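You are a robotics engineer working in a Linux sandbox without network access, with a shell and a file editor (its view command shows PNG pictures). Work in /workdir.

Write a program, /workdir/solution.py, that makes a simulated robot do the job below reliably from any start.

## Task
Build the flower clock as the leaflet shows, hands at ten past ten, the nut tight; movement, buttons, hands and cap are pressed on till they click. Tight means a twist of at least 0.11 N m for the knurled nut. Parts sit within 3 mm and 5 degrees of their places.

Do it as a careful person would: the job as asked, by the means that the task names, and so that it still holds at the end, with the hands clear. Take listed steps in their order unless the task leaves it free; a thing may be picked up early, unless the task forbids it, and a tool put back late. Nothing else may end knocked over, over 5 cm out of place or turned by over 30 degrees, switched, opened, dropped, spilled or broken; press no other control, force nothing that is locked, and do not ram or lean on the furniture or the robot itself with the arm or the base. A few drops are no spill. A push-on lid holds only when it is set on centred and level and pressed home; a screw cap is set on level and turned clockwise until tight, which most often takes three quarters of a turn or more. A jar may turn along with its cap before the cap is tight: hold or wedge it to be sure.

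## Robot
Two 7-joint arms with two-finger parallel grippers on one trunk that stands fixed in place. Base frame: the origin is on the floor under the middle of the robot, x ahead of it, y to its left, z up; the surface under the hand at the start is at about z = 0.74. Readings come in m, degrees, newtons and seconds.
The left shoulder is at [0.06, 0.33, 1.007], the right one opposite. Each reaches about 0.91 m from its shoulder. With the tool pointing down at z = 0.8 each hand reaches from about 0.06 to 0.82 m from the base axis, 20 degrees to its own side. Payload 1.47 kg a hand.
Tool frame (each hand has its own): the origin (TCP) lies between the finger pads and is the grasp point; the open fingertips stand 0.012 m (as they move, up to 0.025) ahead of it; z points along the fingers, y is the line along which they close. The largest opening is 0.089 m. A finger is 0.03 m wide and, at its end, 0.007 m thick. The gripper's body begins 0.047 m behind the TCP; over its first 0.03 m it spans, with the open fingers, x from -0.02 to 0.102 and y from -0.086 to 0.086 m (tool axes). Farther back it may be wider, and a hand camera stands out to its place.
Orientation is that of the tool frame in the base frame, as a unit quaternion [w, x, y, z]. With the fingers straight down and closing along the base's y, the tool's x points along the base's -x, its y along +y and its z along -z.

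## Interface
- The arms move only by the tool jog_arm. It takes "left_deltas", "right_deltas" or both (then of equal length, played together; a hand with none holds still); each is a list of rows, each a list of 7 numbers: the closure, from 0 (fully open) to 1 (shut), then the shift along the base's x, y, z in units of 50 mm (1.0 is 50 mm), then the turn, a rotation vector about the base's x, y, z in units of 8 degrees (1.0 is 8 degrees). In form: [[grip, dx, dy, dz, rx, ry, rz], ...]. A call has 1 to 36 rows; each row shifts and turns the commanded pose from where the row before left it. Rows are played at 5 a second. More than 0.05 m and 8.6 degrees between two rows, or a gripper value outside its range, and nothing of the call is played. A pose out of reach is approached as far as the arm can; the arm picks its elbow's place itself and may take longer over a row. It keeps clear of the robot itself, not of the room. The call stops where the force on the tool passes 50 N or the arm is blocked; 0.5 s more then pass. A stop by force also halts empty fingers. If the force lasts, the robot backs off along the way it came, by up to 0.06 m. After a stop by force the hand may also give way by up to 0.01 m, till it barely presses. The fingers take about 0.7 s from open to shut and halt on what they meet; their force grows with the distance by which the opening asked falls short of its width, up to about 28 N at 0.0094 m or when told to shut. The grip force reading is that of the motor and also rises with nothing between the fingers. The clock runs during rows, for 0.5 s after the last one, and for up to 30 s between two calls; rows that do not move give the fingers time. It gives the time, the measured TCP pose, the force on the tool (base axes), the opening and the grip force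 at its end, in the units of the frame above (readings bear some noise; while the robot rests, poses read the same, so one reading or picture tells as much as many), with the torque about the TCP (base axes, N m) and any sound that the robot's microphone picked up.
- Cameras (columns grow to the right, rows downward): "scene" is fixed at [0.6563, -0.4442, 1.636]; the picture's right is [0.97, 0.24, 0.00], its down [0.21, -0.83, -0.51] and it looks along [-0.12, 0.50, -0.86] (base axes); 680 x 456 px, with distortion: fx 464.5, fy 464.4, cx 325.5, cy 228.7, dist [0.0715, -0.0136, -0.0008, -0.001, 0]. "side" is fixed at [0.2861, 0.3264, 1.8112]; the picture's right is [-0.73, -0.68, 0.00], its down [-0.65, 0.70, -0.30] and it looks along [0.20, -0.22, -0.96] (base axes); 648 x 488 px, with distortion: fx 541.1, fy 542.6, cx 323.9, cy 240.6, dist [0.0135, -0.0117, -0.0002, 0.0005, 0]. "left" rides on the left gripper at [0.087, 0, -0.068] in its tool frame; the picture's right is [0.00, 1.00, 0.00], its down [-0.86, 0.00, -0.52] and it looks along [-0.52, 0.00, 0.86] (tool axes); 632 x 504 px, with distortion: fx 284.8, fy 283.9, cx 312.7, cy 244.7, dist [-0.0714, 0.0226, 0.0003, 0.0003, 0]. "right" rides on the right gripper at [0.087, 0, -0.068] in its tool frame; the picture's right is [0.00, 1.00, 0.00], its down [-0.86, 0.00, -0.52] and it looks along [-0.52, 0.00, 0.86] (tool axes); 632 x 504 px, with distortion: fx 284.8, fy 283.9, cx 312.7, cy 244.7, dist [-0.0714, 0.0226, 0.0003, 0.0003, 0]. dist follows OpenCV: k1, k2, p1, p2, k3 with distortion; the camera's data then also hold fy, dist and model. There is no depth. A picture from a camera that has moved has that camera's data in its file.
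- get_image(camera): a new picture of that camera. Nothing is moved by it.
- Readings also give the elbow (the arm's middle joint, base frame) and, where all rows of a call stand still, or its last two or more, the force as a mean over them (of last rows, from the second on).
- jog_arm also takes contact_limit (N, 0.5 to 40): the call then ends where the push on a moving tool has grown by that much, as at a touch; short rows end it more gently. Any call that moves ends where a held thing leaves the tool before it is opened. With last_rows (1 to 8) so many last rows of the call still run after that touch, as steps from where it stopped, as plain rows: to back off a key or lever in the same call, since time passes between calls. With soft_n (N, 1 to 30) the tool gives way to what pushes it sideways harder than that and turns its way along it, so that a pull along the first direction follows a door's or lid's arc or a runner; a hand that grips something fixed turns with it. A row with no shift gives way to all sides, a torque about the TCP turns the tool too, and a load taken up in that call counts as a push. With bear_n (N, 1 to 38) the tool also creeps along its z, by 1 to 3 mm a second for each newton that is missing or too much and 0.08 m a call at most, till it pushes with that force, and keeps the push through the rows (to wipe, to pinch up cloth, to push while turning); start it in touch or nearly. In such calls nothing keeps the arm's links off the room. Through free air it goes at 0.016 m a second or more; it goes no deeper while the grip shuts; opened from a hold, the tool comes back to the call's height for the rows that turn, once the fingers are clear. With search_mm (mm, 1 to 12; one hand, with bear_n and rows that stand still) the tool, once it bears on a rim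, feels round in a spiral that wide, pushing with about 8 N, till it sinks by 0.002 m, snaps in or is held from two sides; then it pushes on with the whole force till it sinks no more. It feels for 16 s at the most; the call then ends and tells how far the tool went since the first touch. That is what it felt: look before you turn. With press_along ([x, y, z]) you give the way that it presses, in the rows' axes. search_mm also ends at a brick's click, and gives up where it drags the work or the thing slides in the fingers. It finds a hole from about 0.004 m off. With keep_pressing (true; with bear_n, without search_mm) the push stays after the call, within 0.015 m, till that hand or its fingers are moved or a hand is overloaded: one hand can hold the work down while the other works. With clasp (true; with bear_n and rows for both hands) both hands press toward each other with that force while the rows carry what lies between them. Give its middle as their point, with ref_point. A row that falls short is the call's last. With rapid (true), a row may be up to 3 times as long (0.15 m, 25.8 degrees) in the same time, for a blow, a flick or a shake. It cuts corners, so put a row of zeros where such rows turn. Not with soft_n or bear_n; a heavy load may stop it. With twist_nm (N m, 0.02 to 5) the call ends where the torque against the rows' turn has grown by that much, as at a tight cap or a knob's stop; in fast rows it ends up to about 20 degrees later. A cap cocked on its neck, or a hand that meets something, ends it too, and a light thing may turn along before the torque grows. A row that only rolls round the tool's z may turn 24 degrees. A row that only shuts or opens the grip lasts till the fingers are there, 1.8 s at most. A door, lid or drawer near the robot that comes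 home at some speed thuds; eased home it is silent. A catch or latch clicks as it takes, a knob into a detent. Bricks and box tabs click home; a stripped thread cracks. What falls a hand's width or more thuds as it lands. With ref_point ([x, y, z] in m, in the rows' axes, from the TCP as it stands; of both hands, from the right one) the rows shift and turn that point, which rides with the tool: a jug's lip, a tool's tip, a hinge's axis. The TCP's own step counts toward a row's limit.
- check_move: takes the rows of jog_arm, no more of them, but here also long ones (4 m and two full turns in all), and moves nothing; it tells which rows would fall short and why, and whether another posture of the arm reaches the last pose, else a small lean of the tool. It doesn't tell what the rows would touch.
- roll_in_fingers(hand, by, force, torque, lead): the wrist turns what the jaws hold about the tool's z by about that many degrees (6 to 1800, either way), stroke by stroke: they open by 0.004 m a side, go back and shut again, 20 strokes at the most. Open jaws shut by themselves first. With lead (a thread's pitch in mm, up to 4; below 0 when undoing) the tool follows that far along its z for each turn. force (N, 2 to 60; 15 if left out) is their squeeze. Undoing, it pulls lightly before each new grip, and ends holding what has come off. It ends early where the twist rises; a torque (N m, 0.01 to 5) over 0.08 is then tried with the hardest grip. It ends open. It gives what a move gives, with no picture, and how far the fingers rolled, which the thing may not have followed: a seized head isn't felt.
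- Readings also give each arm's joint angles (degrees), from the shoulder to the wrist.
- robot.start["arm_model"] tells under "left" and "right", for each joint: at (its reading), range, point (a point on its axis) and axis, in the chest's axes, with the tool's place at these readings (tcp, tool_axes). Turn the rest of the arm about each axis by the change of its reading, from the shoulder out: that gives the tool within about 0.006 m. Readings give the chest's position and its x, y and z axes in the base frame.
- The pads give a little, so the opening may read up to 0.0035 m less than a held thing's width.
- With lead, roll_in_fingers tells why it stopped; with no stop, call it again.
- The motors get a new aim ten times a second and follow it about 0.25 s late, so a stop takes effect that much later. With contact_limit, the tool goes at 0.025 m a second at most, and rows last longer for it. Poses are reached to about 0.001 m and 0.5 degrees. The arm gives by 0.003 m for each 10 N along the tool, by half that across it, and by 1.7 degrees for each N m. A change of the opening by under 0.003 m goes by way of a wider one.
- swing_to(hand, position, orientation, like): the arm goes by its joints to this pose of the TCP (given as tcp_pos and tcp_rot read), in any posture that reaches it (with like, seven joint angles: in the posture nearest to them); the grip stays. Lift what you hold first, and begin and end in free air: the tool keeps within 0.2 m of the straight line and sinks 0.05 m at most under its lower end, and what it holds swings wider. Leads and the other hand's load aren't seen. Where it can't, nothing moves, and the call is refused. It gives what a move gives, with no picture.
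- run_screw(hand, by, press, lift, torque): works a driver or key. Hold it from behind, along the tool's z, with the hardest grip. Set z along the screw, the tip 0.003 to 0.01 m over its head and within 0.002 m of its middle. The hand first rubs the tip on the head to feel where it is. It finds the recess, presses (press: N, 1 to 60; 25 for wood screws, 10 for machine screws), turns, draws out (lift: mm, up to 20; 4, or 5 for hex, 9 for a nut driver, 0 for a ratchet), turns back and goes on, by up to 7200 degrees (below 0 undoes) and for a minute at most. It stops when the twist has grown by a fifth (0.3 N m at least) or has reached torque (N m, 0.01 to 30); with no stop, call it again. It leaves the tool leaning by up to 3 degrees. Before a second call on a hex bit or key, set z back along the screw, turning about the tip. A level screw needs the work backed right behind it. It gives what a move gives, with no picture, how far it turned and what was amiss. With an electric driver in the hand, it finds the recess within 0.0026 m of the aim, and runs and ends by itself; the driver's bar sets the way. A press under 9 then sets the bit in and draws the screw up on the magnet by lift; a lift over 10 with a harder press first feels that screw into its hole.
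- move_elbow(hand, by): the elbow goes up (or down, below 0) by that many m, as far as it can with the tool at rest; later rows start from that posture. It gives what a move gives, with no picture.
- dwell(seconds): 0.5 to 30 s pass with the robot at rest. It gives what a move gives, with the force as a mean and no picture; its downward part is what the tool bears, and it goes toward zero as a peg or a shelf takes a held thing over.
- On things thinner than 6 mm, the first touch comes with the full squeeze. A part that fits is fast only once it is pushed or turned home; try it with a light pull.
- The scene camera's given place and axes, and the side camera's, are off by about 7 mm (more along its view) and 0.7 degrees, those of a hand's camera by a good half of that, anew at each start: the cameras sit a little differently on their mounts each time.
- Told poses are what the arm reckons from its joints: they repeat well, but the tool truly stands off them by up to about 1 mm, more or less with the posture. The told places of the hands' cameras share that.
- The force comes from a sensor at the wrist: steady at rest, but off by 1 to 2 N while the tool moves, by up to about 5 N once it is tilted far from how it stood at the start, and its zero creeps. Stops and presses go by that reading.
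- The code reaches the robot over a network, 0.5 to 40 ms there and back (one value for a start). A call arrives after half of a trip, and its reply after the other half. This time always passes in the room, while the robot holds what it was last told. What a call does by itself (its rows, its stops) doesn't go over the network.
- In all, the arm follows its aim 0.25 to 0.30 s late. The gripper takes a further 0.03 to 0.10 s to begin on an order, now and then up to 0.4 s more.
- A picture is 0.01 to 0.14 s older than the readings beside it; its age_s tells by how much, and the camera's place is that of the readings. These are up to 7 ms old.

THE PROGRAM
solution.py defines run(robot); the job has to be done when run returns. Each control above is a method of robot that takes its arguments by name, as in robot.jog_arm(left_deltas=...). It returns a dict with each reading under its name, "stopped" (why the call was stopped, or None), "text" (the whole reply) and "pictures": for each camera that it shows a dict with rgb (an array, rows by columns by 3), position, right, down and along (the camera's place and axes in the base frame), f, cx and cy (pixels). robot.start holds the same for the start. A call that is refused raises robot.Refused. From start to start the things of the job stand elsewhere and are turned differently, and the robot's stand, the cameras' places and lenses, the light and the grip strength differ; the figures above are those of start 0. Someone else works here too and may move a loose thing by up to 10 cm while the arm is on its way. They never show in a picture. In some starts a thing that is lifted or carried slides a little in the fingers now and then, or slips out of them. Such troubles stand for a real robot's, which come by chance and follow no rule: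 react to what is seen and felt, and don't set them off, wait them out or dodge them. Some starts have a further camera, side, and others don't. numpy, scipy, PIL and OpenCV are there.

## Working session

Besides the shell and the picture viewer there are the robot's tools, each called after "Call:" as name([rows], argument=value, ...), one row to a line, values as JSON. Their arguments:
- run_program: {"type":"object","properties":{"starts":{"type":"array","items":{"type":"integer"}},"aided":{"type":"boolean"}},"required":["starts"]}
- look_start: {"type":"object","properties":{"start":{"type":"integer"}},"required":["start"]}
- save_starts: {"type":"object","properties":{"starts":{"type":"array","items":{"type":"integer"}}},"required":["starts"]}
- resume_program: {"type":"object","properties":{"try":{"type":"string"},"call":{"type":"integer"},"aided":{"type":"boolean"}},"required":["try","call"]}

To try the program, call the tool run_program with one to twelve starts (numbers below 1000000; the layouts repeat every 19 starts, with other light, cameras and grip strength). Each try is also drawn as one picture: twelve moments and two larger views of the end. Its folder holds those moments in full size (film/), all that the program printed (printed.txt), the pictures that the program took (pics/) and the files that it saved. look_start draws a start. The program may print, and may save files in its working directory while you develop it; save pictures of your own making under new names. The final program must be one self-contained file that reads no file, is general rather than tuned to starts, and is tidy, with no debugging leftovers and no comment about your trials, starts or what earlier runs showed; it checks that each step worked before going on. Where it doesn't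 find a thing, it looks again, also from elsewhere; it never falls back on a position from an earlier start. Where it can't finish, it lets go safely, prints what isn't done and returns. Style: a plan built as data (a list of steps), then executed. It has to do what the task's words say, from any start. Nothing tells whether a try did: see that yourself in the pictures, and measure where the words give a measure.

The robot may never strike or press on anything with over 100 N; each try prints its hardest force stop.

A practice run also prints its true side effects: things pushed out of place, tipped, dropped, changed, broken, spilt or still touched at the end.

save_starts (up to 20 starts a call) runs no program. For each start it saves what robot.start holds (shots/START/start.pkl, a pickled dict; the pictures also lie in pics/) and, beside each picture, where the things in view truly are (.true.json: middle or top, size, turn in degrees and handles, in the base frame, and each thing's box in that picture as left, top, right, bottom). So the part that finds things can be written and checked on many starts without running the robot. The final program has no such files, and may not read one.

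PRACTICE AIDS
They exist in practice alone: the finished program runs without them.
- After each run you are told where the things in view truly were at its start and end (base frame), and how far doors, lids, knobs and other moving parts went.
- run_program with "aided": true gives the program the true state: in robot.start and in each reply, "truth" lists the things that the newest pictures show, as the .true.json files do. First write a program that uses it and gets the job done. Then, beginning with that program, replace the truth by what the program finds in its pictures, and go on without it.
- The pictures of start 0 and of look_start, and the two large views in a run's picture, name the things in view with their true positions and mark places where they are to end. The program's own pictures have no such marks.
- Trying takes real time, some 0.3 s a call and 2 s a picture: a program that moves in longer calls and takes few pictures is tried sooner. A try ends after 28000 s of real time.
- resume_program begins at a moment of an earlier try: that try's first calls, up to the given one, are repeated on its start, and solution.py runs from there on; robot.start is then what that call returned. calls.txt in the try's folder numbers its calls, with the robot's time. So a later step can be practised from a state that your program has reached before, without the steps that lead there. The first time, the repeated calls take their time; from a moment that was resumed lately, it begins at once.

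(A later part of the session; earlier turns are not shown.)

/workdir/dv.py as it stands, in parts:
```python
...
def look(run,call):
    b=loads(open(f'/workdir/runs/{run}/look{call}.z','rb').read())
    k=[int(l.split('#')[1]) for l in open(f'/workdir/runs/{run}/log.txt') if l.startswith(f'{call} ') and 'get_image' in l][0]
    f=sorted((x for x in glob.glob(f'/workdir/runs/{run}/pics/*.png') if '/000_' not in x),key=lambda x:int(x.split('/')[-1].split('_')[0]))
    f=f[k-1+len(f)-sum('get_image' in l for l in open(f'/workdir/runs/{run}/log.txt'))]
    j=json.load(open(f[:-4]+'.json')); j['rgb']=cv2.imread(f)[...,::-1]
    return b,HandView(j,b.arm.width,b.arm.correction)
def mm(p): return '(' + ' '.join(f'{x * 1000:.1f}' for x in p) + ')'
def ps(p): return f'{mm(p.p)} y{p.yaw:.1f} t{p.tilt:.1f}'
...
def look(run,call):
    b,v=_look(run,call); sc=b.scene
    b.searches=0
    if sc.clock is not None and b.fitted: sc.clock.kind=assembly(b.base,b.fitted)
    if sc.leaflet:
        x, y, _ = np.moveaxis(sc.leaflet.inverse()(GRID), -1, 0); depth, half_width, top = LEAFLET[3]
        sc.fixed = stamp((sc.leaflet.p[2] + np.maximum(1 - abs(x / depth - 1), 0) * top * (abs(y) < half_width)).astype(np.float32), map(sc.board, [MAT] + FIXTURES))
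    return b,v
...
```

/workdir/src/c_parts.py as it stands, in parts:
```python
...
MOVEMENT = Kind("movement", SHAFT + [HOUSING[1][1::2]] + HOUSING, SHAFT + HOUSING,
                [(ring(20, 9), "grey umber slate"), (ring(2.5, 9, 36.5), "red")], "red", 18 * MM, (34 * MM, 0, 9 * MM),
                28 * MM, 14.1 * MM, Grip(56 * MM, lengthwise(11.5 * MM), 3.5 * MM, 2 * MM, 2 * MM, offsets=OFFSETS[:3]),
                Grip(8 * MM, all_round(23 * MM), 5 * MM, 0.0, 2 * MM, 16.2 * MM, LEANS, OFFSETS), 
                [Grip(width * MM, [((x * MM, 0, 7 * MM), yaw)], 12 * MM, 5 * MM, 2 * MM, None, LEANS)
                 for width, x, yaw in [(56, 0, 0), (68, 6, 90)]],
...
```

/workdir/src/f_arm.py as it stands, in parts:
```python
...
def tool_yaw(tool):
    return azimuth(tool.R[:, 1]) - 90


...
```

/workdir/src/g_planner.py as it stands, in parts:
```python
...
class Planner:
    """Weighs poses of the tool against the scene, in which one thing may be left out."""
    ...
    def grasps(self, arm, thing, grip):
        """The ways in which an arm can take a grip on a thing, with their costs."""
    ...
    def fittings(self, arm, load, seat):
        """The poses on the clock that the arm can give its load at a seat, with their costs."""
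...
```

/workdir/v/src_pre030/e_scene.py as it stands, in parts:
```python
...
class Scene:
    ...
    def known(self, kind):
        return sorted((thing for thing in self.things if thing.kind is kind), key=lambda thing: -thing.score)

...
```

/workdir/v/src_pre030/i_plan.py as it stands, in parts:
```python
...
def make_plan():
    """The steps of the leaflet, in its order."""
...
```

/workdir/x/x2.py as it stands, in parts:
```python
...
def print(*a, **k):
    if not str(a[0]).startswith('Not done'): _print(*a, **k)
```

```bash
cd /workdir; grep -E "plan_grasp|inspect|TROUBLE|close_on|survey" runs/030_start49/log.txt | cut -c1-230 | head -70
```

```text
1 2s r survey.park.swing.swing swing_to #0  -> (340.0 -470.2 1000.2) F[-0.1, 0.2, -0.1] Tz0.0 w88.8 g0.1 q-8,-141  
2 5s l survey.park.swing.swing swing_to #0  -> (340.1 469.7 1000.0) F[-0.2, 0.3, 0.0] Tz0.01 w88.8 g0.1 q-8,-141  
3 6s l survey.look_from.go.travel 5r d(79.9 -89.7 0.0) a19  -> (419.9 380.3 1000.0) F[-0.5, 0.1, 0.4] Tz0.01 w88.8 g0.0 q-1,-145  
4 l survey.look_from.look get_image #1
5 9s l survey.look_from.go.travel 8r d(259.3 -19.8 -0.0) a5  -> (679.4 360.6 1000.7) F[-0.1, -0.2, -0.3] Tz0.01 w88.8 g0.1 q1,-144  
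6 l survey.look_from.look get_image #2
8 14s r survey.look_from.go.travel 6r d(60.0 170.2 -0.2) a32  -> (399.8 -299.6 999.6) F[0.1, 0.0, 0.0] Tz0.0 w88.8 g0.0 q5,-147  
9 r survey.look_from.look get_image #3
10 16s r survey.look_from.go.travel 8r d(261.6 19.4 0.2) a0  -> (661.6 -280.3 999.2) F[-0.1, -0.1, -0.2] Tz0.0 w88.8 g0.1 q5,-144  
11 r survey.look_from.look get_image #4
12 18s r survey.look_from.go.travel 9r d(-20.4 280.4 0.5) a25  -> (641.2 0.7 1000.9) F[-0.3, -0.2, -0.1] Tz0.0 w88.8 g0.1 q14,-141  
13 r survey.look_from.look get_image #5
14 21s r survey.look_from.go.travel 8r d(-240.3 49.5 -1.4) a19  -> (400.4 50.0 999.3) F[-0.5, 0.0, 0.2] Tz-0.01 w88.8 g0.0 q26,-142  
15 r survey.look_from.look get_image #6
17 r survey.calibrate.look_from.look get_image #7
21 l survey.calibrate.look_from.look get_image #8
   survey 15.4s: board (651.6 70.4 748.6) y-0.2 t0.0 leaflet (854.5 45.7 739.6) y-0.2 t0.0 clock (640.5 70.2 749.0) y0.0 t0.0
   plan_grasp 0.5s: movement (883.1 -274.2 739.5) y128.0 t0.0 s0.82: right CARRY (878.8 -273.7 784.8) yaw 173 lean 36 in(-23.1 -0.0 39.2) ground True play 0.006
24 56s r inspect.look_from.go.travel 17r d(540.0 196.6 -157.6) a54  -> (879.5 -273.1 842.0) F[-0.1, 0.0, 0.0] Tz0.0 w88.8 g0.0 q8,41  
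25 r take.inspect.look_from.look get_image #9
   inspect 0.7s: movement (883.1 -274.2 739.5) y128.0 t0.0 s0.82 -> movement (882.7 -274.1 739.6) y127.8 t0.0 s0.89
   plan_grasp 0.4s: movement (882.7 -274.1 739.6) y127.8 t0.0 s0.89: right CARRY (878.4 -274.7 784.8) yaw -172 lean 36 in(-23.1 -0.0 39.2) ground True play 0.006
29 64s r take.grasp.close_on 1r d(0.0 0.0 0.0) a0  -> (878.6 -275.1 784.9) F[0.0, -0.1, -0.1] Tz0.0 w7.6 g27.8 q26,14  
   plan_grasp 0.3s: movement (564.5 -54.5 748.7) y119.9 t0.0 s2.00: right CARRY (564.5 -54.5 791.7) yaw 180 lean 0 in(0.0 0.0 42.9) ground True play 0.006
35 77s r inspect.look_from.go.travel 10r d(5.0 -0.1 48.3) a36  -> (564.6 -54.0 842.1) F[0.0, 0.2, -0.3] Tz-0.01 w88.8 g0.1 q27,40  
36 r take.inspect.look_from.look get_image #11
   inspect 1.9s: movement (564.5 -54.5 748.7) y119.9 t0.0 s2.00 -> movement (562.7 -53.8 748.9) y120.0 t0.0 s0.92
   plan_grasp 0.3s: movement (562.7 -53.8 748.9) y120.0 t0.0 s0.92: right CARRY (562.7 -53.8 791.8) yaw 180 lean 0 in(-0.0 0.0 42.9) ground True play 0.006
40 84s r take.grasp.close_on 1r d(0.0 0.0 0.0) a0  -> (563.4 -53.8 791.2) F[0.0, 0.0, -0.1] Tz0.0 w7.6 g27.5 q25,41  
   plan_grasp 0.3s: movement (563.9 -54.5 749.0) y119.7 t0.0 s2.00: right CARRY (563.9 -54.5 791.9) yaw 180 lean 0 in(0.0 0.0 42.9) ground True play 0.006
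46 94s r inspect.look_from.go.travel 6r d(0.3 -0.0 51.1) a0  -> (564.5 -54.6 842.4) F[-0.1, 0.4, -0.2] Tz0.0 w88.8 g0.1 q25,39  
47 r take.inspect.look_from.look get_image #13
   inspect 2.0s: movement (563.9 -54.5 749.0) y119.7 t0.0 s2.00 -> movement (563.7 -54.4 748.8) y119.5 t0.0 s0.95
   plan_grasp 0.2s: movement (563.7 -54.4 748.8) y119.5 t0.0 s0.95: right CARRY (563.7 -54.4 791.8) yaw 179 lean 0 in(-0.0 0.0 42.9) ground True play 0.006
51 102s r take.grasp.close_on 1r d(0.0 0.0 0.0) a0  -> (564.6 -54.7 792.1) F[-0.9, 0.4, 0.0] Tz0.0 w7.6 g28.2 q23,41  
   plan_grasp 0.3s: movement (564.2 -53.6 749.1) y120.2 t0.0 s2.00: right CARRY (564.2 -53.6 792.0) yaw -180 lean 0 in(0.0 0.0 42.9) ground True play 0.006
57 113s r inspect.look_from.go.travel 6r d(0.4 -0.1 50.1) a0  -> (564.3 -54.2 841.7) F[-0.4, 0.0, 0.1] Tz0.0 w88.8 g0.1 q24,38  
58 r take.inspect.look_from.look get_image #15
   inspect 1.8s: movement (564.2 -53.6 749.1) y120.2 t0.0 s2.00 -> movement (564.3 -53.4 748.8) y120.0 t0.0 s0.94
   plan_grasp 0.3s: movement (564.3 -53.4 748.8) y120.0 t0.0 s0.94: right CARRY (564.3 -53.4 791.7) yaw 180 lean 0 in(-0.0 0.0 42.9) ground True play 0.006
62 120s r take.grasp.close_on 1r d(0.0 0.0 0.0) a0  -> (565.6 -53.6 791.9) F[-0.2, -0.1, -0.2] Tz0.01 w7.6 g27.8 q22,40  
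   plan_grasp 0.3s: movement (564.3 -53.3 748.7) y120.0 t0.0 s2.00: right CARRY (564.3 -53.3 791.6) yaw -180 lean 0 in(-0.0 -0.0 42.9) ground True play 0.006
68 130s r inspect.look_from.go.travel 6r d(-0.5 -0.1 50.4) a0  -> (564.6 -54.0 841.8) F[-0.3, 0.4, -0.3] Tz-0.01 w88.8 g0.1 q23,37  
69 r take.inspect.look_from.look get_image #17
   inspect 1.6s: movement (564.3 -53.3 748.7) y120.0 t0.0 s2.00 -> movement (564.4 -53.2 748.8) y120.0 t0.0 s0.95
   plan_grasp 0.3s: movement (564.4 -53.2 748.8) y120.0 t0.0 s0.95: right CARRY (564.4 -53.2 791.7) yaw 180 lean 0 in(-0.0 0.0 42.9) ground True play 0.006
73 138s r take.grasp.close_on 1r d(0.0 0.0 0.0) a0  -> (565.8 -53.4 791.3) F[-0.3, 0.4, 0.1] Tz0.0 w7.6 g27.6 q21,39  
   plan_grasp 0.3s: movement (564.3 -53.2 748.8) y120.0 t0.0 s2.00: right CARRY (564.3 -53.2 791.8) yaw -180 lean 0 in(0.0 0.0 42.9) ground True play 0.006
79 148s r inspect.look_from.go.travel 6r d(-0.5 -0.0 51.2) a0  -> (564.6 -54.0 842.4) F[-0.6, 0.1, 0.1] Tz-0.01 w88.8 g0.0 q21,37  
80 r take.inspect.look_from.look get_image #19
   inspect 1.9s: movement (564.3 -53.2 748.8) y120.0 t0.0 s2.00 -> movement (563.6 -53.4 748.9) y120.0 t0.0 s0.94
   plan_grasp 0.2s: movement (563.6 -53.4 748.9) y120.0 t0.0 s0.94: right CARRY (563.6 -53.4 791.8) yaw -180 lean 0 in(-0.0 0.0 42.9) ground True play 0.006
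84 155s r take.grasp.close_on 1r d(0.0 0.0 0.0) a0  -> (565.0 -54.6 791.5) F[-0.6, 0.2, 0.2] Tz0.0 w7.6 g28.1 q20,39  
   plan_grasp 0.3s: movement (564.7 -54.5 749.0) y120.0 t0.0 s2.00: right CARRY (564.7 -54.5 791.9) yaw -180 lean 0 in(0.0 0.0 42.9) ground True play 0.006
90 166s r inspect.look_from.go.travel 6r d(-0.2 -0.0 50.7) a0  -> (565.8 -53.9 842.6) F[-0.6, 0.5, -0.3] Tz-0.01 w88.8 g0.0 q20,36  
91 r take.inspect.look_from.look get_image #21
   inspect 1.6s: movement (564.7 -54.5 749.0) y120.0 t0.0 s2.00 -> movement (564.6 -54.2 748.8) y120.0 t0.0 s0.93
   plan_grasp 0.3s: movement (564.6 -54.2 748.8) y120.0 t0.0 s0.93: right CARRY (564.6 -54.2 791.8) yaw 180 lean 0 in(-0.0 0.0 42.9) ground True play 0.006
95 173s r take.grasp.close_on 1r d(0.0 0.0 0.0) a0  -> (565.7 -54.4 791.4) F[0.0, 0.1, -0.1] Tz-0.01 w7.6 g28.0 q18,38  
   plan_grasp 0.3s: movement (565.0 -53.3 749.3) y120.1 t0.0 s2.00: right CARRY (565.0 -53.3 792.2) yaw -180 lean 0 in(0.0 0.0 42.9) ground True play 0.006
101 184s r inspect.look_from.go.travel 6r d(-0.0 0.1 50.5) a0  -> (565.7 -53.9 841.8) F[-0.6, 0.3, -0.2] Tz-0.01 w88.3 g0.1 q19,36  
102 r take.inspect.look_from.look get_image #23
   inspect 1.5s: movement (565.0 -53.3 749.3) y120.1 t0.0 s2.00 -> movement (564.9 -53.1 748.9) y120.1 t0.0 s0.96
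   plan_grasp 0.3s: movement (564.9 -53.1 748.9) y120.1 t0.0 s0.96: right CARRY (564.9 -53.1 791.8) yaw -180 lean 0 in(-0.0 0.0 42.9) ground True play 0.006
106 191s r take.grasp.close_on 1r d(0.0 0.0 0.0) a0  -> (565.6 -53.5 791.6) F[-0.7, 0.5, 0.0] Tz-0.01 w7.6 g28.4 q18,38  
   plan_grasp 0.3s: movement (564.2 -54.3 748.9) y120.1 t0.0 s2.00: right CARRY (564.2 -54.3 791.8) yaw -180 lean 0 in(0.0 0.0 42.9) ground True play 0.006
112 202s r inspect.look_from.go.travel 6r d(0.4 0.2 50.5) a0  -> (565.5 -54.3 842.1) F[-0.8, 0.4, -0.1] Tz-0.01 w88.8 g0.1 q18,36  
113 r take.inspect.look_from.look get_image #25
   inspect 2.0s: movement (564.2 -54.3 748.9) y120.1 t0.0 s2.00 -> movement (563.9 -54.5 748.9) y120.0 t0.0 s0.94
   plan_grasp 0.3s: movement (563.9 -54.5 748.9) y120.0 t0.0 s0.94: right CARRY (563.9 -54.5 791.8) yaw -180 lean 0 in(-0.0 0.0 42.9) ground True play 0.006
```

View /workdir/runs/030_start49/film.png

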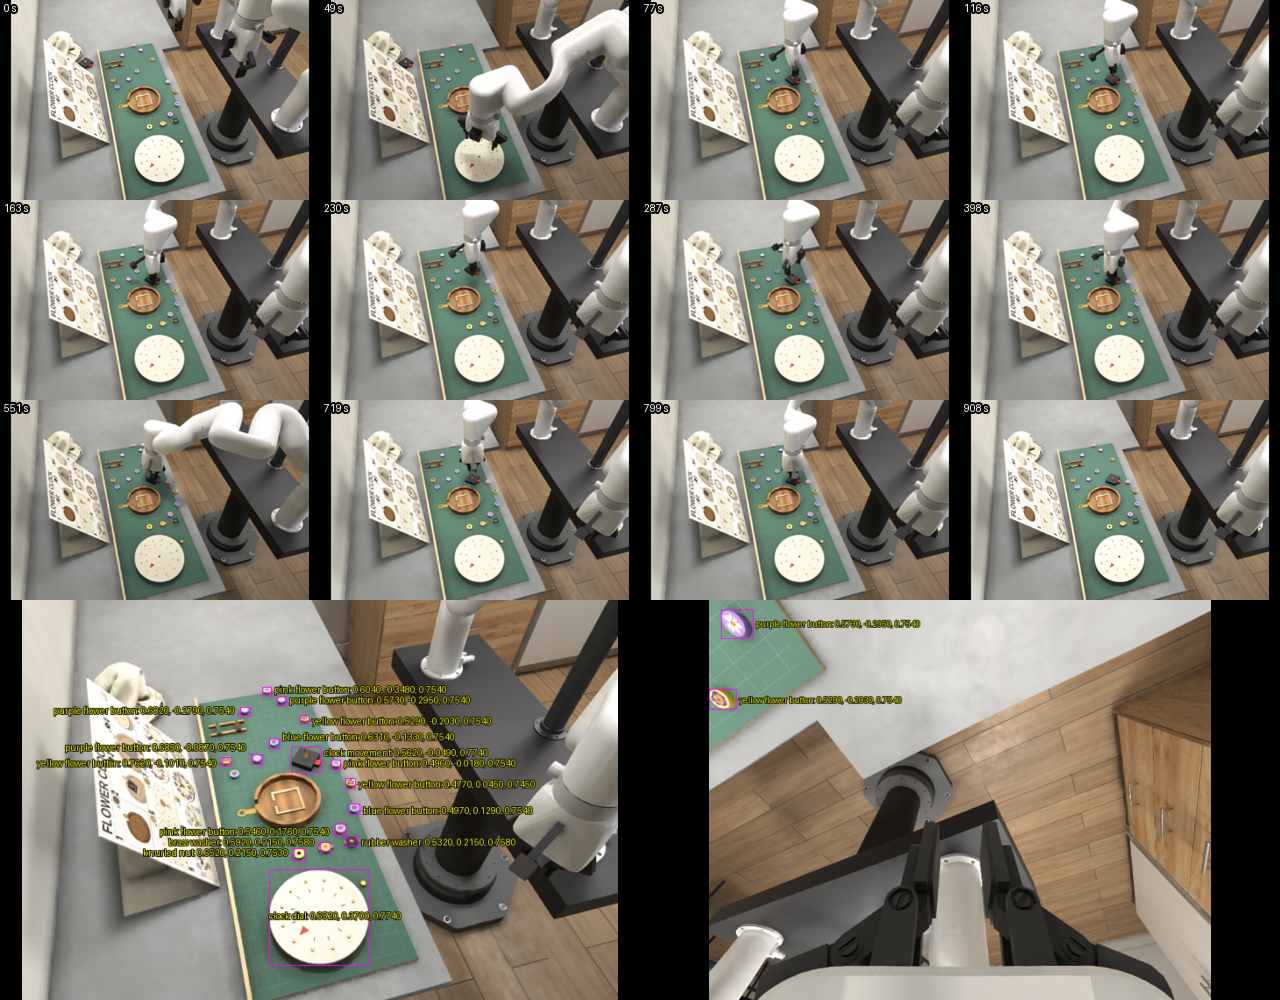

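```bash
cd /workdir && cat > t90.py <<'EOF'
from dv import *
b,v=look('030_start49',47); sc=b.scene
for t in sc.things: print(t.kind.name,ps(t.pose),round(t.score,2))
t=sc.known(MOVEMENT)[0]; pl=Planner(sc,t); st=make_plan()[0]
for arm in (b.left,b.right):
    for c,g in pl.grasps(arm,t,MOVEMENT.grip):
        print(arm.hand,round(c,1),round(tool_yaw(g.tool)),mm(g.tool.p),[round(w[0],1) for w in pl.fittings(arm,g.load,st.seat)])
EOF
python t90.py; grep -n "survey" -A28 runs/030_start49/log.txt | grep -E "^[0-9]+-      " | head -0
```

```text
dial (653.0 370.8 778.7) y34.9 t0.0 0.99
rubber washer (532.7 215.4 756.6) y0.0 t0.0 0.96
brass washer (593.5 214.8 756.6) y-0.0 t0.0 0.89
purple button (683.2 -86.4 748.7) y0.0 t0.0 0.92
pink button (602.3 -347.9 748.7) y0.0 t0.0 0.79
nut (650.5 215.7 748.7) y-0.0 t0.0 1.0
purple button (571.4 -295.1 748.7) y0.0 t0.0 0.97
yellow button (475.6 44.8 739.6) y0.0 t0.0 0.94
cap (540.9 319.7 748.7) y-0.0 t0.0 0.94
cap (729.0 546.4 739.5) y-0.0 t0.0 0.48
yellow button (632.2 31.2 775.6) y93.2 t87.5 0.46
purple button (681.5 -279.6 748.7) y0.0 t0.0 1.0
yellow button (761.6 -101.0 748.7) y-0.0 t0.0 1.0
pink button (545.1 176.4 748.7) y-0.0 t0.0 0.99
blue button (748.4 -49.8 748.7) y-0.0 t0.0 0.95
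minute hand (764.0 -205.6 756.6) y-89.5 t0.0 0.94
hour hand (711.8 -205.6 756.7) y-90.2 t0.0 0.92
rubber washer (445.8 -58.7 744.8) y141.3 t42.2 0.46
pink button (494.2 -17.5 748.7) y0.0 t0.0 1.0
blue button (495.0 129.9 748.7) y-0.0 t0.0 1.0
blue button (629.7 -132.7 748.8) y0.0 t0.0 0.99
yellow button (527.3 -203.3 748.7) y0.0 t0.0 0.99
movement (563.9 -54.5 749.0) y119.7 t0.0 2.0
left 1.7 -240 (563.9 -54.5 778.5) []
left 3.4 -240 (561.5 -50.2 778.5) []
left 3.4 -240 (566.4 -58.8 778.5) []
right 2.4 -60 (563.9 -54.5 778.5) []
right 4.1 -60 (566.4 -58.8 778.5) []
right 4.1 -60 (561.5 -50.2 778.5) []
right 1.2 -240 (563.9 -54.5 778.5) []
right 2.9 -240 (561.5 -50.2 778.5) []
right 2.9 -240 (566.4 -58.8 778.5) []
```

```bash
cd /workdir && awk '/=== step 1 /,/=== step 2 /' runs/030_start51/log.txt | cut -c1-215 | grep -v "get_image" | tail -62
```

```text
   seen_at 0.0s: rubber washer (590.9 20.0 783.5) y-0.3 t0.2 s0.02 miss (0.1 0.0 11.2) y0.0 t0.0 [sup 0.02 n58 b-0.06]
   seen_at 0.0s: rubber washer (590.8 20.1 789.6) y-0.3 t0.2 s0.10 miss (-0.1 0.1 17.3) y0.0 t0.0 [sup 0.10 n69 b0.11]
   seen_at 0.0s: rubber washer (591.0 19.8 791.7) y-0.3 t0.2 s0.17 miss (0.2 -0.2 19.5) y0.0 t0.0 [sup 0.17 n70 b-0.02]
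119 230s r on_seat.go.travel 10r d(-0.9 0.2 -0.4) a70  -> (592.0 19.6 841.3) F[-0.5, 0.1, 0.1] Tz-0.01 w88.7 g0.0 q15,-64  
   see_clock 0.1s: True (591.3 20.1 749.1) y-0.3 t0.1 [sup 0.82 n1106 b0.08]
   seen_at 0.0s: rubber washer (591.3 20.3 770.7) y-0.3 t0.1 s0.11 miss (0.0 0.2 -1.6) y0.0 t0.0 [sup 0.11 n53 b-0.05]
   seen_at 0.0s: rubber washer (591.3 20.0 776.4) y-0.3 t0.1 s0.15 miss (0.0 -0.0 4.1) y0.0 t0.0 [sup 0.15 n59 b0.04]
   seen_at 0.0s: rubber washer (591.3 20.0 781.1) y-0.3 t0.1 s0.08 miss (0.0 -0.1 8.9) y0.0 t0.0 [sup 0.08 n59 b-0.00]
   seen_at 0.0s: rubber washer (591.3 20.0 784.8) y-0.3 t0.1 s0.02 miss (0.1 -0.0 12.6) y-0.0 t0.0 [sup 0.02 n54 b0.03]
   seen_at 0.0s: rubber washer (591.1 20.0 788.4) y-0.3 t0.1 s0.12 miss (-0.1 -0.0 16.2) y-0.0 t0.0 [sup 0.12 n67 b-0.04]
   seen_at 0.0s: rubber washer (591.5 20.1 792.1) y-0.3 t0.1 s0.12 miss (0.3 0.1 19.8) y-0.0 t0.0 [sup 0.12 n69 b0.02]
121 233s r on_seat.go.travel 10r d(0.3 0.3 -0.5) a70  -> (591.6 20.0 839.9) F[-0.2, 0.4, -0.1] Tz-0.01 w88.7 g0.1 q2,1  
   see_clock 0.1s: True (591.0 19.8 749.1) y-0.3 t0.2 [sup 0.84 n1230 b0.08]
   seen_at 0.0s: rubber washer (591.0 19.8 771.9) y-0.3 t0.2 s0.04 miss (0.1 -0.1 -0.2) y0.0 t0.0 [sup 0.04 n55 b0.01]
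   seen_at 0.0s: rubber washer (591.1 19.8 775.2) y-0.3 t0.2 s0.04 miss (0.2 -0.1 3.0) y0.0 t0.0 [sup 0.04 n57 b0.04]
   seen_at 0.0s: rubber washer (590.9 19.8 780.7) y-0.3 t0.2 s0.03 miss (0.0 -0.1 8.5) y-0.0 t0.0 [sup 0.03 n60 b0.01]
   seen_at 0.0s: rubber washer (590.9 19.9 784.3) y-0.3 t0.2 s0.00 miss (0.0 0.0 12.1) y-0.0 t0.0 [sup 0.00 n56 b-0.01]
   seen_at 0.0s: rubber washer (590.7 20.1 789.4) y-0.3 t0.2 s0.14 miss (-0.2 0.2 17.3) y0.0 t0.0 [sup 0.14 n69 b0.07]
   seen_at 0.0s: rubber washer (591.0 19.9 791.6) y-0.3 t0.2 s0.13 miss (0.1 -0.0 19.4) y-0.0 t0.0 [sup 0.13 n69 b-0.04]
   plan_grasp 0.2s: rubber washer (515.7 119.9 748.6) y-0.0 t0.0 s0.84: right CARRY (510.7 117.0 776.5) yaw -150 lean 45 in(-15.6 0.0 23.9) ground True play 0.003
123 239s r inspect.look_from.go.travel 9r d(-79.8 97.3 2.9) a45  -> (511.0 117.2 842.9) F[0.4, 0.4, -0.7] Tz-0.02 w88.7 g0.1 q-40,42  
   inspect 0.7s: rubber washer (515.7 119.9 748.6) y-0.0 t0.0 s0.84 -> rubber washer (516.9 117.5 748.6) y0.0 t0.0 s0.85
   plan_grasp 0.2s: rubber washer (516.9 117.5 748.6) y0.0 t0.0 s0.85: right CARRY (511.8 114.5 776.6) yaw -150 lean 45 in(-15.6 -0.0 23.9) ground True play 0.003
125 240s r take.grasp.go.travel 2r d(0.7 -1.7 -0.6) a0  -> (512.6 115.9 842.5) F[-0.2, 0.6, -0.5] Tz-0.07 w31.9 g0.1 q-40,42  
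126 242s r take.grasp.move 4r d(-0.2 -0.9 -52.5) a0  -> (512.9 114.3 789.9) F[-0.4, 0.3, -0.2] Tz-0.05 w31.9 g0.1 q-37,43  
127 244s r take.grasp.feel 9r d(-0.5 0.7 -16.0) a0 {'contact_limit': 2.0} -> (511.8 115.4 777.3) F[-0.4, 0.6, 0.1] Tz-0.07 w31.9 g0.0 q-37,43 stopped in row 9 (right hand): the force on the tool changed 
128 245s r take.grasp.shift 2r d(0.0 0.0 -0.4) a0  -> (511.9 115.4 777.3) F[-0.4, 0.7, -0.1] Tz-0.08 w31.9 g0.1 q-37,43  
129 246s r take.grasp.close_on 1r d(0.0 0.0 0.0) a0  -> (512.0 115.5 777.8) F[-0.9, 0.2, 2.6] Tz-0.07 w24.5 g6.3 q-37,43  
130 248s r take.set_down.go.travel 8r d(-36.2 46.8 66.2) a0  -> (475.8 162.6 842.9) F[-0.4, 0.3, -0.5] Tz-0.05 w24.5 g6.9 q-43,43  
132 252s r take.set_down.move 3r d(0.2 -0.4 -39.2) a0  -> (476.3 161.4 803.4) F[-0.4, 0.1, -0.3] Tz-0.02 w24.5 g6.6 q-41,44  
133 254s r take.set_down.feel 10r d(0.0 0.0 -26.0) a0 {'contact_limit': 2.0} -> (475.7 162.3 785.6) F[-0.3, 0.5, 0.1] Tz-0.06 w24.5 g6.1 q-40,45 stopped in row 8 (right hand): the force on the tool changed 
134 255s r take.set_down.release.open_to 1r d(0.0 0.0 0.0) a0  -> (475.7 162.2 785.5) F[-0.4, 0.2, -0.3] Tz-0.04 w33.5 g0.1 q-40,45  
   plan_grasp 0.2s: rubber washer (480.3 165.1 758.3) y-0.0 t0.0 s2.00: right grip (480.3 165.1 778.1) yaw 180 lean 0 in(0.0 0.0 19.8) ground False play 0.006
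135 257s r look_from.go.swing.travel 7r d(0.0 0.0 123.8) a0  -> (475.4 162.0 909.4) F[-0.5, 0.1, -0.5] Tz-0.03 w88.7 g0.1 q-48,39  
136 259s r look_from.go.swing.swing swing_to #44  -> (480.3 165.0 910.9) F[-0.1, 0.1, 0.3] Tz0.0 w88.7 g0.1 q1,50  
137 261s r inspect.look_from.go.travel 3r d(0.7 0.5 -69.0) a0  -> (481.1 165.8 840.6) F[-0.5, 0.2, -0.3] Tz-0.01 w88.7 g0.0 q1,50  
   inspect 0.9s: rubber washer (480.3 165.1 758.3) y-0.0 t0.0 s2.00 -> rubber washer (480.0 165.2 756.5) y-0.0 t0.0 s0.93
   plan_grasp 0.2s: rubber washer (480.0 165.2 756.5) y-0.0 t0.0 s0.93: right grip (480.0 165.2 776.3) yaw 180 lean 0 in(-0.0 0.0 19.8) ground False play 0.006
139 264s r take.grasp.go.travel 4r d(-0.2 -0.4 0.1) a0  -> (480.8 164.6 841.1) F[-0.4, 0.0, -0.3] Tz-0.01 w37.5 g0.1 q0,50  
140 265s r take.grasp.move 4r d(0.0 1.0 -51.4) a1  -> (481.2 165.4 789.5) F[-0.3, 0.2, 0.0] Tz-0.01 w37.5 g0.0 q1,50  
141 267s r take.grasp.feel 8r d(-0.4 0.2 -13.8) a0 {'contact_limit': 2.0} -> (480.5 165.9 775.2) F[-0.2, -0.1, -0.2] Tz0.01 w37.5 g0.1 q1,50  
142 268s r take.grasp.close_on 1r d(0.0 0.0 0.0) a0  -> (480.3 166.0 775.5) F[-0.1, -0.1, 0.0] Tz-0.01 w26.0 g11.6 q1,50  
143 271s r _br.bring.go.travel 11r d(111.1 -145.8 65.1) a1  -> (591.7 19.4 840.8) F[-0.3, 0.2, 0.0] Tz0.01 w26.0 g10.5 q-1,33  
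   see_load 0.2s: True d(0.1 -0.0 -0.1) t0.2 y0.0 world (591.2 19.3 821.9) y-0.5 t0.2 [0.2, 0.95, 0.94, 0.0]
   see_clock 0.1s: True (591.0 19.8 749.1) y-0.3 t0.2 [sup 0.83 n1142 b0.08]
   gap 0.0s: 49.7 off (0.2 -0.6 49.7)
145 274s r _br.bring.feel 9r d(-0.2 0.6 -32.0) a0 {'contact_limit': 2.0} -> (590.6 20.4 809.3) F[-0.2, -0.1, 0.2] Tz-0.01 w26.0 g11.7 q-1,34  
   see_load 0.2s: True d(0.1 -0.1 -0.0) t0.2 y0.0 world (590.1 20.5 790.4) y-0.5 t0.2 [0.2, 0.87, 0.88, 0.0]
   see_clock 0.1s: True (591.0 20.0 749.1) y-0.3 t0.2 [sup 0.81 n1158 b0.08]
   gap 0.0s: 18.2 off (-0.9 0.4 18.2)
147 275s r lower.shift 2r d(0.9 -0.4 -0.5) a0  -> (591.7 20.6 808.4) F[-0.3, -0.1, 0.1] Tz-0.01 w26.0 g10.9 q-1,33  
148 283s r lower.weave 36r d(0.8 0.8 -2.0) a0 {'contact_limit': 3.5} -> (592.4 20.5 806.0) F[-0.3, 0.0, -0.2] Tz0.0 w26.0 g11.2 q-1,33  
149 290s r lower.weave 36r d(-0.8 -0.8 -1.6) a0 {'contact_limit': 3.5} -> (592.5 20.3 805.0) F[-0.4, -0.2, -0.2] Tz0.0 w26.0 g10.7 q-1,33  
150 296s r lower.weave 24r d(-0.0 -0.0 -1.2) a0 {'contact_limit': 3.5} -> (592.0 20.6 802.6) F[-0.1, 0.2, -0.2] Tz-0.01 w26.0 g11.3 q-1,33  
   gap 0.0s: 11.6 off (0.5 0.5 11.6)
151 297s r lower.settles.feel 7r d(0.0 0.0 -11.0) a0 {'contact_limit': 2.0} -> (592.1 20.1 797.9) F[-0.4, 0.3, 0.3] Tz0.01 w26.0 g10.5 q-1,33 stopped in row 5 (right hand): the force on the tool changed 
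   gap 0.0s: 6.9 off (0.6 -0.0 6.9)
152 298s r release.open_to 1r d(0.0 0.0 0.0) a0  -> (592.1 20.1 797.8) F[-0.5, 0.1, 0.0] Tz0.0 w33.2 g0.1 q-1,33  
153 300s r on_seat.go.travel 5r d(0.0 0.0 42.9) a0  -> (592.4 20.2 841.3) F[-0.3, 0.2, 0.0] Tz0.0 w33.2 g0.0 q-1,33  
   see_clock 0.1s: True (591.9 19.7 749.0) y-0.3 t0.2 [sup 0.84 n1136 b0.10]
   seen_at 0.0s: rubber washer (592.0 19.7 772.6) y-0.3 t0.2 s1.00 miss (0.1 -0.1 0.4) y0.0 t0.0 [sup 1.00 n54 b-0.19]
=== step 2 dial after call 154
```

```bash
cd /workdir && awk '/=== step 2 /,/=== step 3 /' runs/030_start51/log.txt | grep -E "plan_grasp|inspect [0-9]|TROUBLE|close_on|left the|see_load|bring|lower|release" | cut -c1-215 | grep -v "get_image" | head -90
```

```text
   plan_grasp 0.0s: dial (603.0 319.8 779.5) y35.2 t0.0 s1.00: left grip (545.5 279.2 795.5) yaw -145 lean 0 in(70.4 0.0 16.0) ground True play 0.0035
   inspect 0.4s: dial (603.0 319.8 779.5) y35.2 t0.0 s1.00 -> None
   plan_grasp 0.0s: dial (602.8 319.6 779.6) y35.1 t0.0 s1.00: left grip (596.5 389.7 795.6) yaw 95 lean 0 in(70.4 -0.0 16.0) ground True play 0.0035
   inspect 0.8s: dial (602.8 319.6 779.6) y35.1 t0.0 s1.00 -> dial (602.9 319.4 779.3) y35.1 t0.0 s1.00
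   plan_grasp 0.0s: dial (602.9 319.4 779.3) y35.1 t0.0 s1.00: left grip (596.6 389.5 795.3) yaw 95 lean 0 in(70.4 -0.0 16.0) ground True play 0.0035
172 330s l take.grasp.close_on 1r d(0.0 0.0 0.0) a0  -> (596.5 390.9 795.9) F[-0.7, -0.1, 2.3] Tz-0.02 w78.1 g28.2 q-10,-96  
173 334s l _br.bring.go.travel 13r d(32.9 -309.7 50.3) a35  -> (627.2 91.9 845.7) F[-0.3, -1.9, -0.3] Tz-0.01 w4.0 g2.7 q2,-96 stopped in row 13 (left hand): the held thing left the tool; 
   plan_grasp 0.0s: dial (593.4 73.3 791.7) y2.8 t23.1 s0.90: left CARRY (535.9 43.4 824.4) yaw -144 lean 23 in(70.9 -0.6 15.9) ground True play 0.0035
   inspect 0.5s: dial (593.4 73.3 791.7) y2.8 t23.1 s0.90 -> None
   plan_grasp 0.0s: dial (593.6 73.5 791.6) y2.8 t23.0 s0.90: left CARRY (524.1 75.5 811.4) yaw -176 lean 23 in(70.5 -0.8 15.9) ground True play 0.0035
   inspect 1.1s: dial (593.6 73.5 791.6) y2.8 t23.0 s0.90 -> None
   plan_grasp 0.0s: dial (596.1 73.0 791.3) y2.8 t23.1 s0.90: left CARRY (591.7 143.2 779.0) yaw 93 lean 23 in(69.6 -0.1 15.9) ground True play 0.0035
   inspect 4.5s: dial (596.1 73.0 791.3) y2.8 t23.1 s0.90 -> dial (595.9 73.0 791.5) y2.7 t23.4 s0.88
   plan_grasp 0.0s: dial (595.9 73.0 791.5) y2.7 t23.4 s0.88: left CARRY (591.6 143.1 779.0) yaw 93 lean 23 in(69.6 -0.1 15.9) ground True play 0.0035
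212 418s l take.grasp.close_on 1r d(0.0 0.0 0.0) a0  -> (592.3 144.7 779.4) F[-1.2, 0.7, 3.5] Tz0.07 w78.1 g27.7 q17,-92  
217 427s l take.set_down.release.open_to 1r d(0.0 0.0 0.0) a0  -> (599.3 391.0 795.6) F[-0.6, -0.1, 0.4] Tz0.0 w84.9 g0.0 q4,-95  
   plan_grasp 0.0s: dial (600.3 320.0 780.0) y-0.0 t0.0 s2.00: left grip (600.3 390.3 796.0) yaw 90 lean 0 in(70.4 0.0 16.0) ground True play 0.0035
   inspect 0.7s: dial (600.3 320.0 780.0) y-0.0 t0.0 s2.00 -> dial (600.1 319.9 779.4) y0.0 t0.0 s1.00
   plan_grasp 0.0s: dial (600.1 319.9 779.4) y0.0 t0.0 s1.00: left grip (600.1 390.2 795.5) yaw 90 lean 0 in(70.4 -0.0 16.0) ground True play 0.0035
226 441s l take.grasp.close_on 1r d(0.0 0.0 0.0) a0  -> (600.3 391.0 795.7) F[-0.3, 0.2, 2.0] Tz0.0 w78.1 g27.7 q6,-94  
227 445s l _br.bring.go.travel 13r d(-6.3 -300.2 50.4) a0  -> (593.5 92.4 845.4) F[-0.6, -0.1, -1.0] Tz0.0 w78.1 g27.4 q14,-61  
   see_load 0.4s: True d(-0.1 0.4 0.9) t0.3 y-0.4 world (593.5 21.2 828.8) y-0.7 t0.3 [7.7, 0.97, 0.97, 0.0]
229 447s l _br.bring.feel 8r d(1.0 -1.4 -25.5) a0 {'contact_limit': 2.0} -> (594.9 90.1 835.1) F[-1.1, -0.1, -0.3] Tz0.01 w0.0 g18.9 q14,-61 stopped in row 6 (left hand): the held thing left the tool;  
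   plan_grasp 0.0s: dial (591.5 20.6 781.6) y-1.4 t0.0 s0.84: left CARRY (529.8 -13.1 797.6) yaw -151 lean 0 in(70.4 0.0 16.0) ground True play 0.0035
   inspect 3.9s: dial (591.5 20.6 781.6) y-1.4 t0.0 s0.84 -> None
   plan_grasp 0.0s: dial (591.4 20.6 781.4) y-1.4 t0.0 s0.84: left CARRY (521.0 22.3 797.5) yaw 179 lean 0 in(70.4 0.0 16.0) ground True play 0.0035
   inspect 0.5s: dial (591.4 20.6 781.4) y-1.4 t0.0 s0.84 -> None
   plan_grasp 0.0s: dial (591.7 20.9 780.9) y-1.4 t0.0 s0.81: left CARRY (555.0 -39.1 796.9) yaw -121 lean 0 in(70.4 0.0 16.0) ground True play 0.0035
   inspect 1.0s: dial (591.7 20.9 780.9) y-1.4 t0.0 s0.81 -> dial (593.7 19.5 781.5) y-1.5 t0.0 s0.82
   plan_grasp 0.0s: dial (593.7 19.5 781.5) y-1.5 t0.0 s0.82: left CARRY (557.0 -40.5 797.5) yaw -121 lean 0 in(70.4 -0.0 16.0) ground True play 0.0035
267 530s l take.grasp.close_on 1r d(0.0 0.0 0.0) a0  -> (555.8 -39.7 797.2) F[-0.6, 0.0, 0.7] Tz0.01 w78.1 g27.3 q29,110  
268 532s l take.set_down.go.travel 13r d(8.4 299.8 48.7) a1  -> (560.7 126.6 848.0) F[-0.5, 2.1, 2.4] Tz0.02 w0.0 g13.1 q30,93 stopped in row 10 (left hand): the held thing left the tool; 
   plan_grasp 0.0s: dial (596.6 160.2 771.4) y-1.0 t9.5 s0.85: left CARRY (526.4 163.7 787.6) yaw 179 lean 9 in(70.4 -0.3 16.0) ground True play 0.0035
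   inspect 4.8s: dial (596.6 160.2 771.4) y-1.0 t9.5 s0.85 -> None
   plan_grasp 0.0s: dial (596.6 160.5 771.0) y-1.0 t9.4 s0.89: left CARRY (560.6 103.3 797.0) yaw -121 lean 9 in(70.6 -0.1 16.0) ground True play 0.0035
   inspect 4.5s: dial (596.6 160.5 771.0) y-1.0 t9.4 s0.89 -> dial (596.3 160.8 770.2) y-1.0 t9.4 s0.89
   plan_grasp 0.0s: dial (596.3 160.8 770.2) y-1.0 t9.4 s0.89: left CARRY (560.3 103.6 796.3) yaw -121 lean 9 in(70.6 -0.1 16.0) ground True play 0.0035
371 778s l take.grasp.close_on 1r d(0.0 0.0 0.0) a0  -> (558.8 103.8 796.8) F[-0.6, 0.4, 1.5] Tz-0.02 w78.1 g28.1 q23,81  
376 786s l take.set_down.release.open_to 1r d(0.0 0.0 0.0) a0  -> (564.2 258.9 796.0) F[-0.8, -0.1, 0.5] Tz-0.01 w84.9 g0.1 q14,74  
   plan_grasp 0.0s: dial (600.6 320.0 780.4) y0.1 t0.0 s2.00: left grip (539.6 355.0 796.4) yaw 150 lean 0 in(70.4 0.0 16.0) ground True play 0.0035
   inspect 1.5s: dial (600.6 320.0 780.4) y0.1 t0.0 s2.00 -> dial (600.5 320.3 779.4) y0.3 t0.0 s1.00
   plan_grasp 0.0s: dial (600.5 320.3 779.4) y0.3 t0.0 s1.00: left grip (539.4 355.1 795.5) yaw 150 lean 0 in(70.4 -0.0 16.0) ground True play 0.0035
385 802s l take.grasp.close_on 1r d(0.0 0.0 0.0) a0  -> (538.7 356.2 795.6) F[-1.7, 0.0, 2.9] Tz-0.01 w78.1 g28.0 q26,-24  
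386 805s l _br.bring.go.travel 16r d(18.2 -396.3 50.4) a90  -> (549.2 132.0 845.2) F[-1.2, -1.0, -0.4] Tz-0.02 w0.0 g16.7 q26,50 stopped in row 12 (left hand): the held thing left the tool; 
   plan_grasp 0.0s: dial (613.3 174.8 769.1) y46.3 t9.3 s0.87: left CARRY (564.3 126.4 790.9) yaw -133 lean 9 in(70.5 -0.3 16.0) ground True play 0.0035
   inspect 2.0s: dial (613.3 174.8 769.1) y46.3 t9.3 s0.87 -> None
   plan_grasp 0.0s: dial (616.1 174.2 770.6) y46.2 t9.3 s0.90: left CARRY (599.0 108.7 796.4) yaw -103 lean 9 in(70.6 -0.2 16.0) ground True play 0.0035
   inspect 2.0s: dial (616.1 174.2 770.6) y46.2 t9.3 s0.90 -> None
   plan_grasp 0.0s: dial (615.8 173.8 770.8) y46.2 t9.3 s0.88: left CARRY (546.9 192.0 781.2) yaw 166 lean 9 in(70.2 -0.3 16.0) ground True play 0.0035
   inspect 5.8s: dial (615.8 173.8 770.8) y46.2 t9.3 s0.88 -> dial (615.7 174.7 770.1) y46.3 t9.2 s0.89
   plan_grasp 0.0s: dial (615.7 174.7 770.1) y46.3 t9.2 s0.89: left CARRY (546.8 192.8 780.8) yaw 166 lean 9 in(70.2 -0.3 16.0) ground True play 0.0035
420 869s l take.grasp.close_on 1r d(0.0 0.0 0.0) a0  -> (545.8 193.9 781.1) F[-1.7, 0.5, 2.9] Tz0.02 w78.1 g28.0 q31,4  
425 877s l take.set_down.release.open_to 1r d(0.0 0.0 0.0) a0  -> (530.8 339.0 795.9) F[-0.7, 0.1, 0.4] Tz-0.01 w84.9 g0.1 q25,-7  
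   plan_grasp 0.0s: dial (600.4 320.2 780.4) y45.1 t0.0 s2.00: left grip (532.4 338.3 796.5) yaw 165 lean 0 in(70.3 0.0 16.0) ground True play 0.0035
   inspect 1.0s: dial (600.4 320.2 780.4) y45.1 t0.0 s2.00 -> dial (601.0 319.9 779.5) y45.5 t0.0 s1.00
   plan_grasp 0.0s: dial (601.0 319.9 779.5) y45.5 t0.0 s1.00: left grip (532.9 337.5 795.5) yaw 165 lean 0 in(70.4 -0.0 16.0) ground True play 0.0035
436 894s l take.grasp.close_on 1r d(0.0 0.0 0.0) a0  -> (531.4 337.7 795.7) F[-0.8, 0.1, 0.3] Tz0.0 w78.1 g27.8 q2,-15  
437 896s l _br.bring.go.travel 12r d(26.1 -255.5 50.3) a46  -> (538.8 272.1 846.1) F[-0.9, -2.3, 0.0] Tz-0.03 w32.9 g3.4 q6,-18 stopped in row 8 (left hand): the held thing left the tool;  
   plan_grasp 0.0s: dial (598.7 270.3 779.6) y35.0 t6.7 s0.72: left CARRY (541.2 228.4 790.5) yaw -145 lean 7 in(70.2 0.2 16.0) ground True play 0.0035
   inspect 2.5s: dial (598.7 270.3 779.6) y35.0 t6.7 s0.72 -> None
   plan_grasp 0.0s: dial (602.0 268.9 779.7) y35.7 t8.6 s0.88: left CARRY (573.4 203.3 785.8) yaw -114 lean 9 in(70.1 0.1 16.0) ground True play 0.0035
   inspect 2.5s: dial (602.0 268.9 779.7) y35.7 t8.6 s0.88 -> dial (602.0 269.4 779.2) y35.6 t8.5 s0.89
   plan_grasp 0.0s: dial (602.0 269.4 779.2) y35.6 t8.5 s0.89: left CARRY (573.3 203.9 785.3) yaw -114 lean 9 in(70.1 0.1 16.0) ground True play 0.0035
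467 950s l take.grasp.close_on 1r d(0.0 0.0 0.0) a0  -> (573.3 203.6 784.2) F[-1.5, -0.8, 0.2] Tz0.0 w78.1 g28.4 q19,100  
472 958s l take.set_down.release.open_to 1r d(0.0 0.0 0.0) a0  -> (564.7 259.8 795.8) F[-0.6, -0.2, 0.1] Tz-0.01 w84.9 g0.1 q21,76  
   plan_grasp 0.0s: dial (601.0 319.8 782.0) y30.0 t0.0 s2.00: left grip (565.8 258.8 798.0) yaw -120 lean 0 in(70.4 0.0 16.0) ground True play 0.0035
   inspect 3.2s: dial (601.0 319.8 782.0) y30.0 t0.0 s2.00 -> None
   plan_grasp 0.0s: dial (600.2 320.1 778.6) y30.6 t0.0 s1.00: left grip (529.8 319.4 794.6) yaw -179 lean 0 in(70.4 -0.0 16.0) ground True play 0.0035
   inspect 3.1s: dial (600.2 320.1 778.6) y30.6 t0.0 s1.00 -> None
   plan_grasp 0.0s: dial (600.9 320.4 779.8) y30.6 t0.0 s1.00: left grip (539.6 354.9 795.9) yaw 151 lean 0 in(70.3 -0.0 16.0) ground True play 0.0035
   inspect 0.8s: dial (600.9 320.4 779.8) y30.6 t0.0 s1.00 -> dial (600.5 320.5 779.4) y30.6 t0.0 s1.00
   plan_grasp 0.0s: dial (600.5 320.5 779.4) y30.6 t0.0 s1.00: left grip (539.2 355.0 795.4) yaw 151 lean 0 in(70.4 -0.0 16.0) ground True play 0.0035
533 1067s l take.grasp.close_on 1r d(0.0 0.0 0.0) a0  -> (539.0 356.2 795.6) F[-1.5, -0.2, 2.4] Tz-0.03 w78.1 g28.3 q10,-29  
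534 1071s l _br.bring.go.travel 12r d(19.1 -274.5 50.4) a31  -> (557.1 81.6 845.9) F[-0.7, 0.1, -1.0] Tz-0.02 w78.1 g27.5 q22,-26  
   see_load 0.4s: True d(0.1 0.1 0.9) t0.3 y-0.1 world (593.4 19.9 829.7) y-0.2 t0.3 [5.6, 0.97, 0.97, 0.0]
536 1073s l _br.bring.feel 8r d(0.3 -0.0 -26.3) a0 {'contact_limit': 2.0} -> (557.7 81.8 819.6) F[-0.6, 0.1, -1.1] Tz-0.01 w78.1 g27.8 q21,-25  
   see_load 0.3s: True d(0.1 0.1 0.9) t0.3 y-0.1 world (593.5 20.1 803.1) y-0.2 t0.4 [5.8, 0.96, 0.96, 0.0]
538 1077s l lower.settles.feel 16r d(0.3 -0.2 -26.9) a0 {'contact_limit': 2.5} -> (558.1 81.6 797.5) F[-1.0, 0.3, -1.0] Tz-0.03 w78.1 g28.0 q20,-24 stopped in row 15 (left hand): the force on the tool changed 
539 1078s l release.open_to 1r d(0.0 0.0 0.0) a0  -> (558.1 81.5 797.2) F[-0.6, 0.2, 0.2] Tz-0.02 w84.9 g0.1 q20,-24  
```

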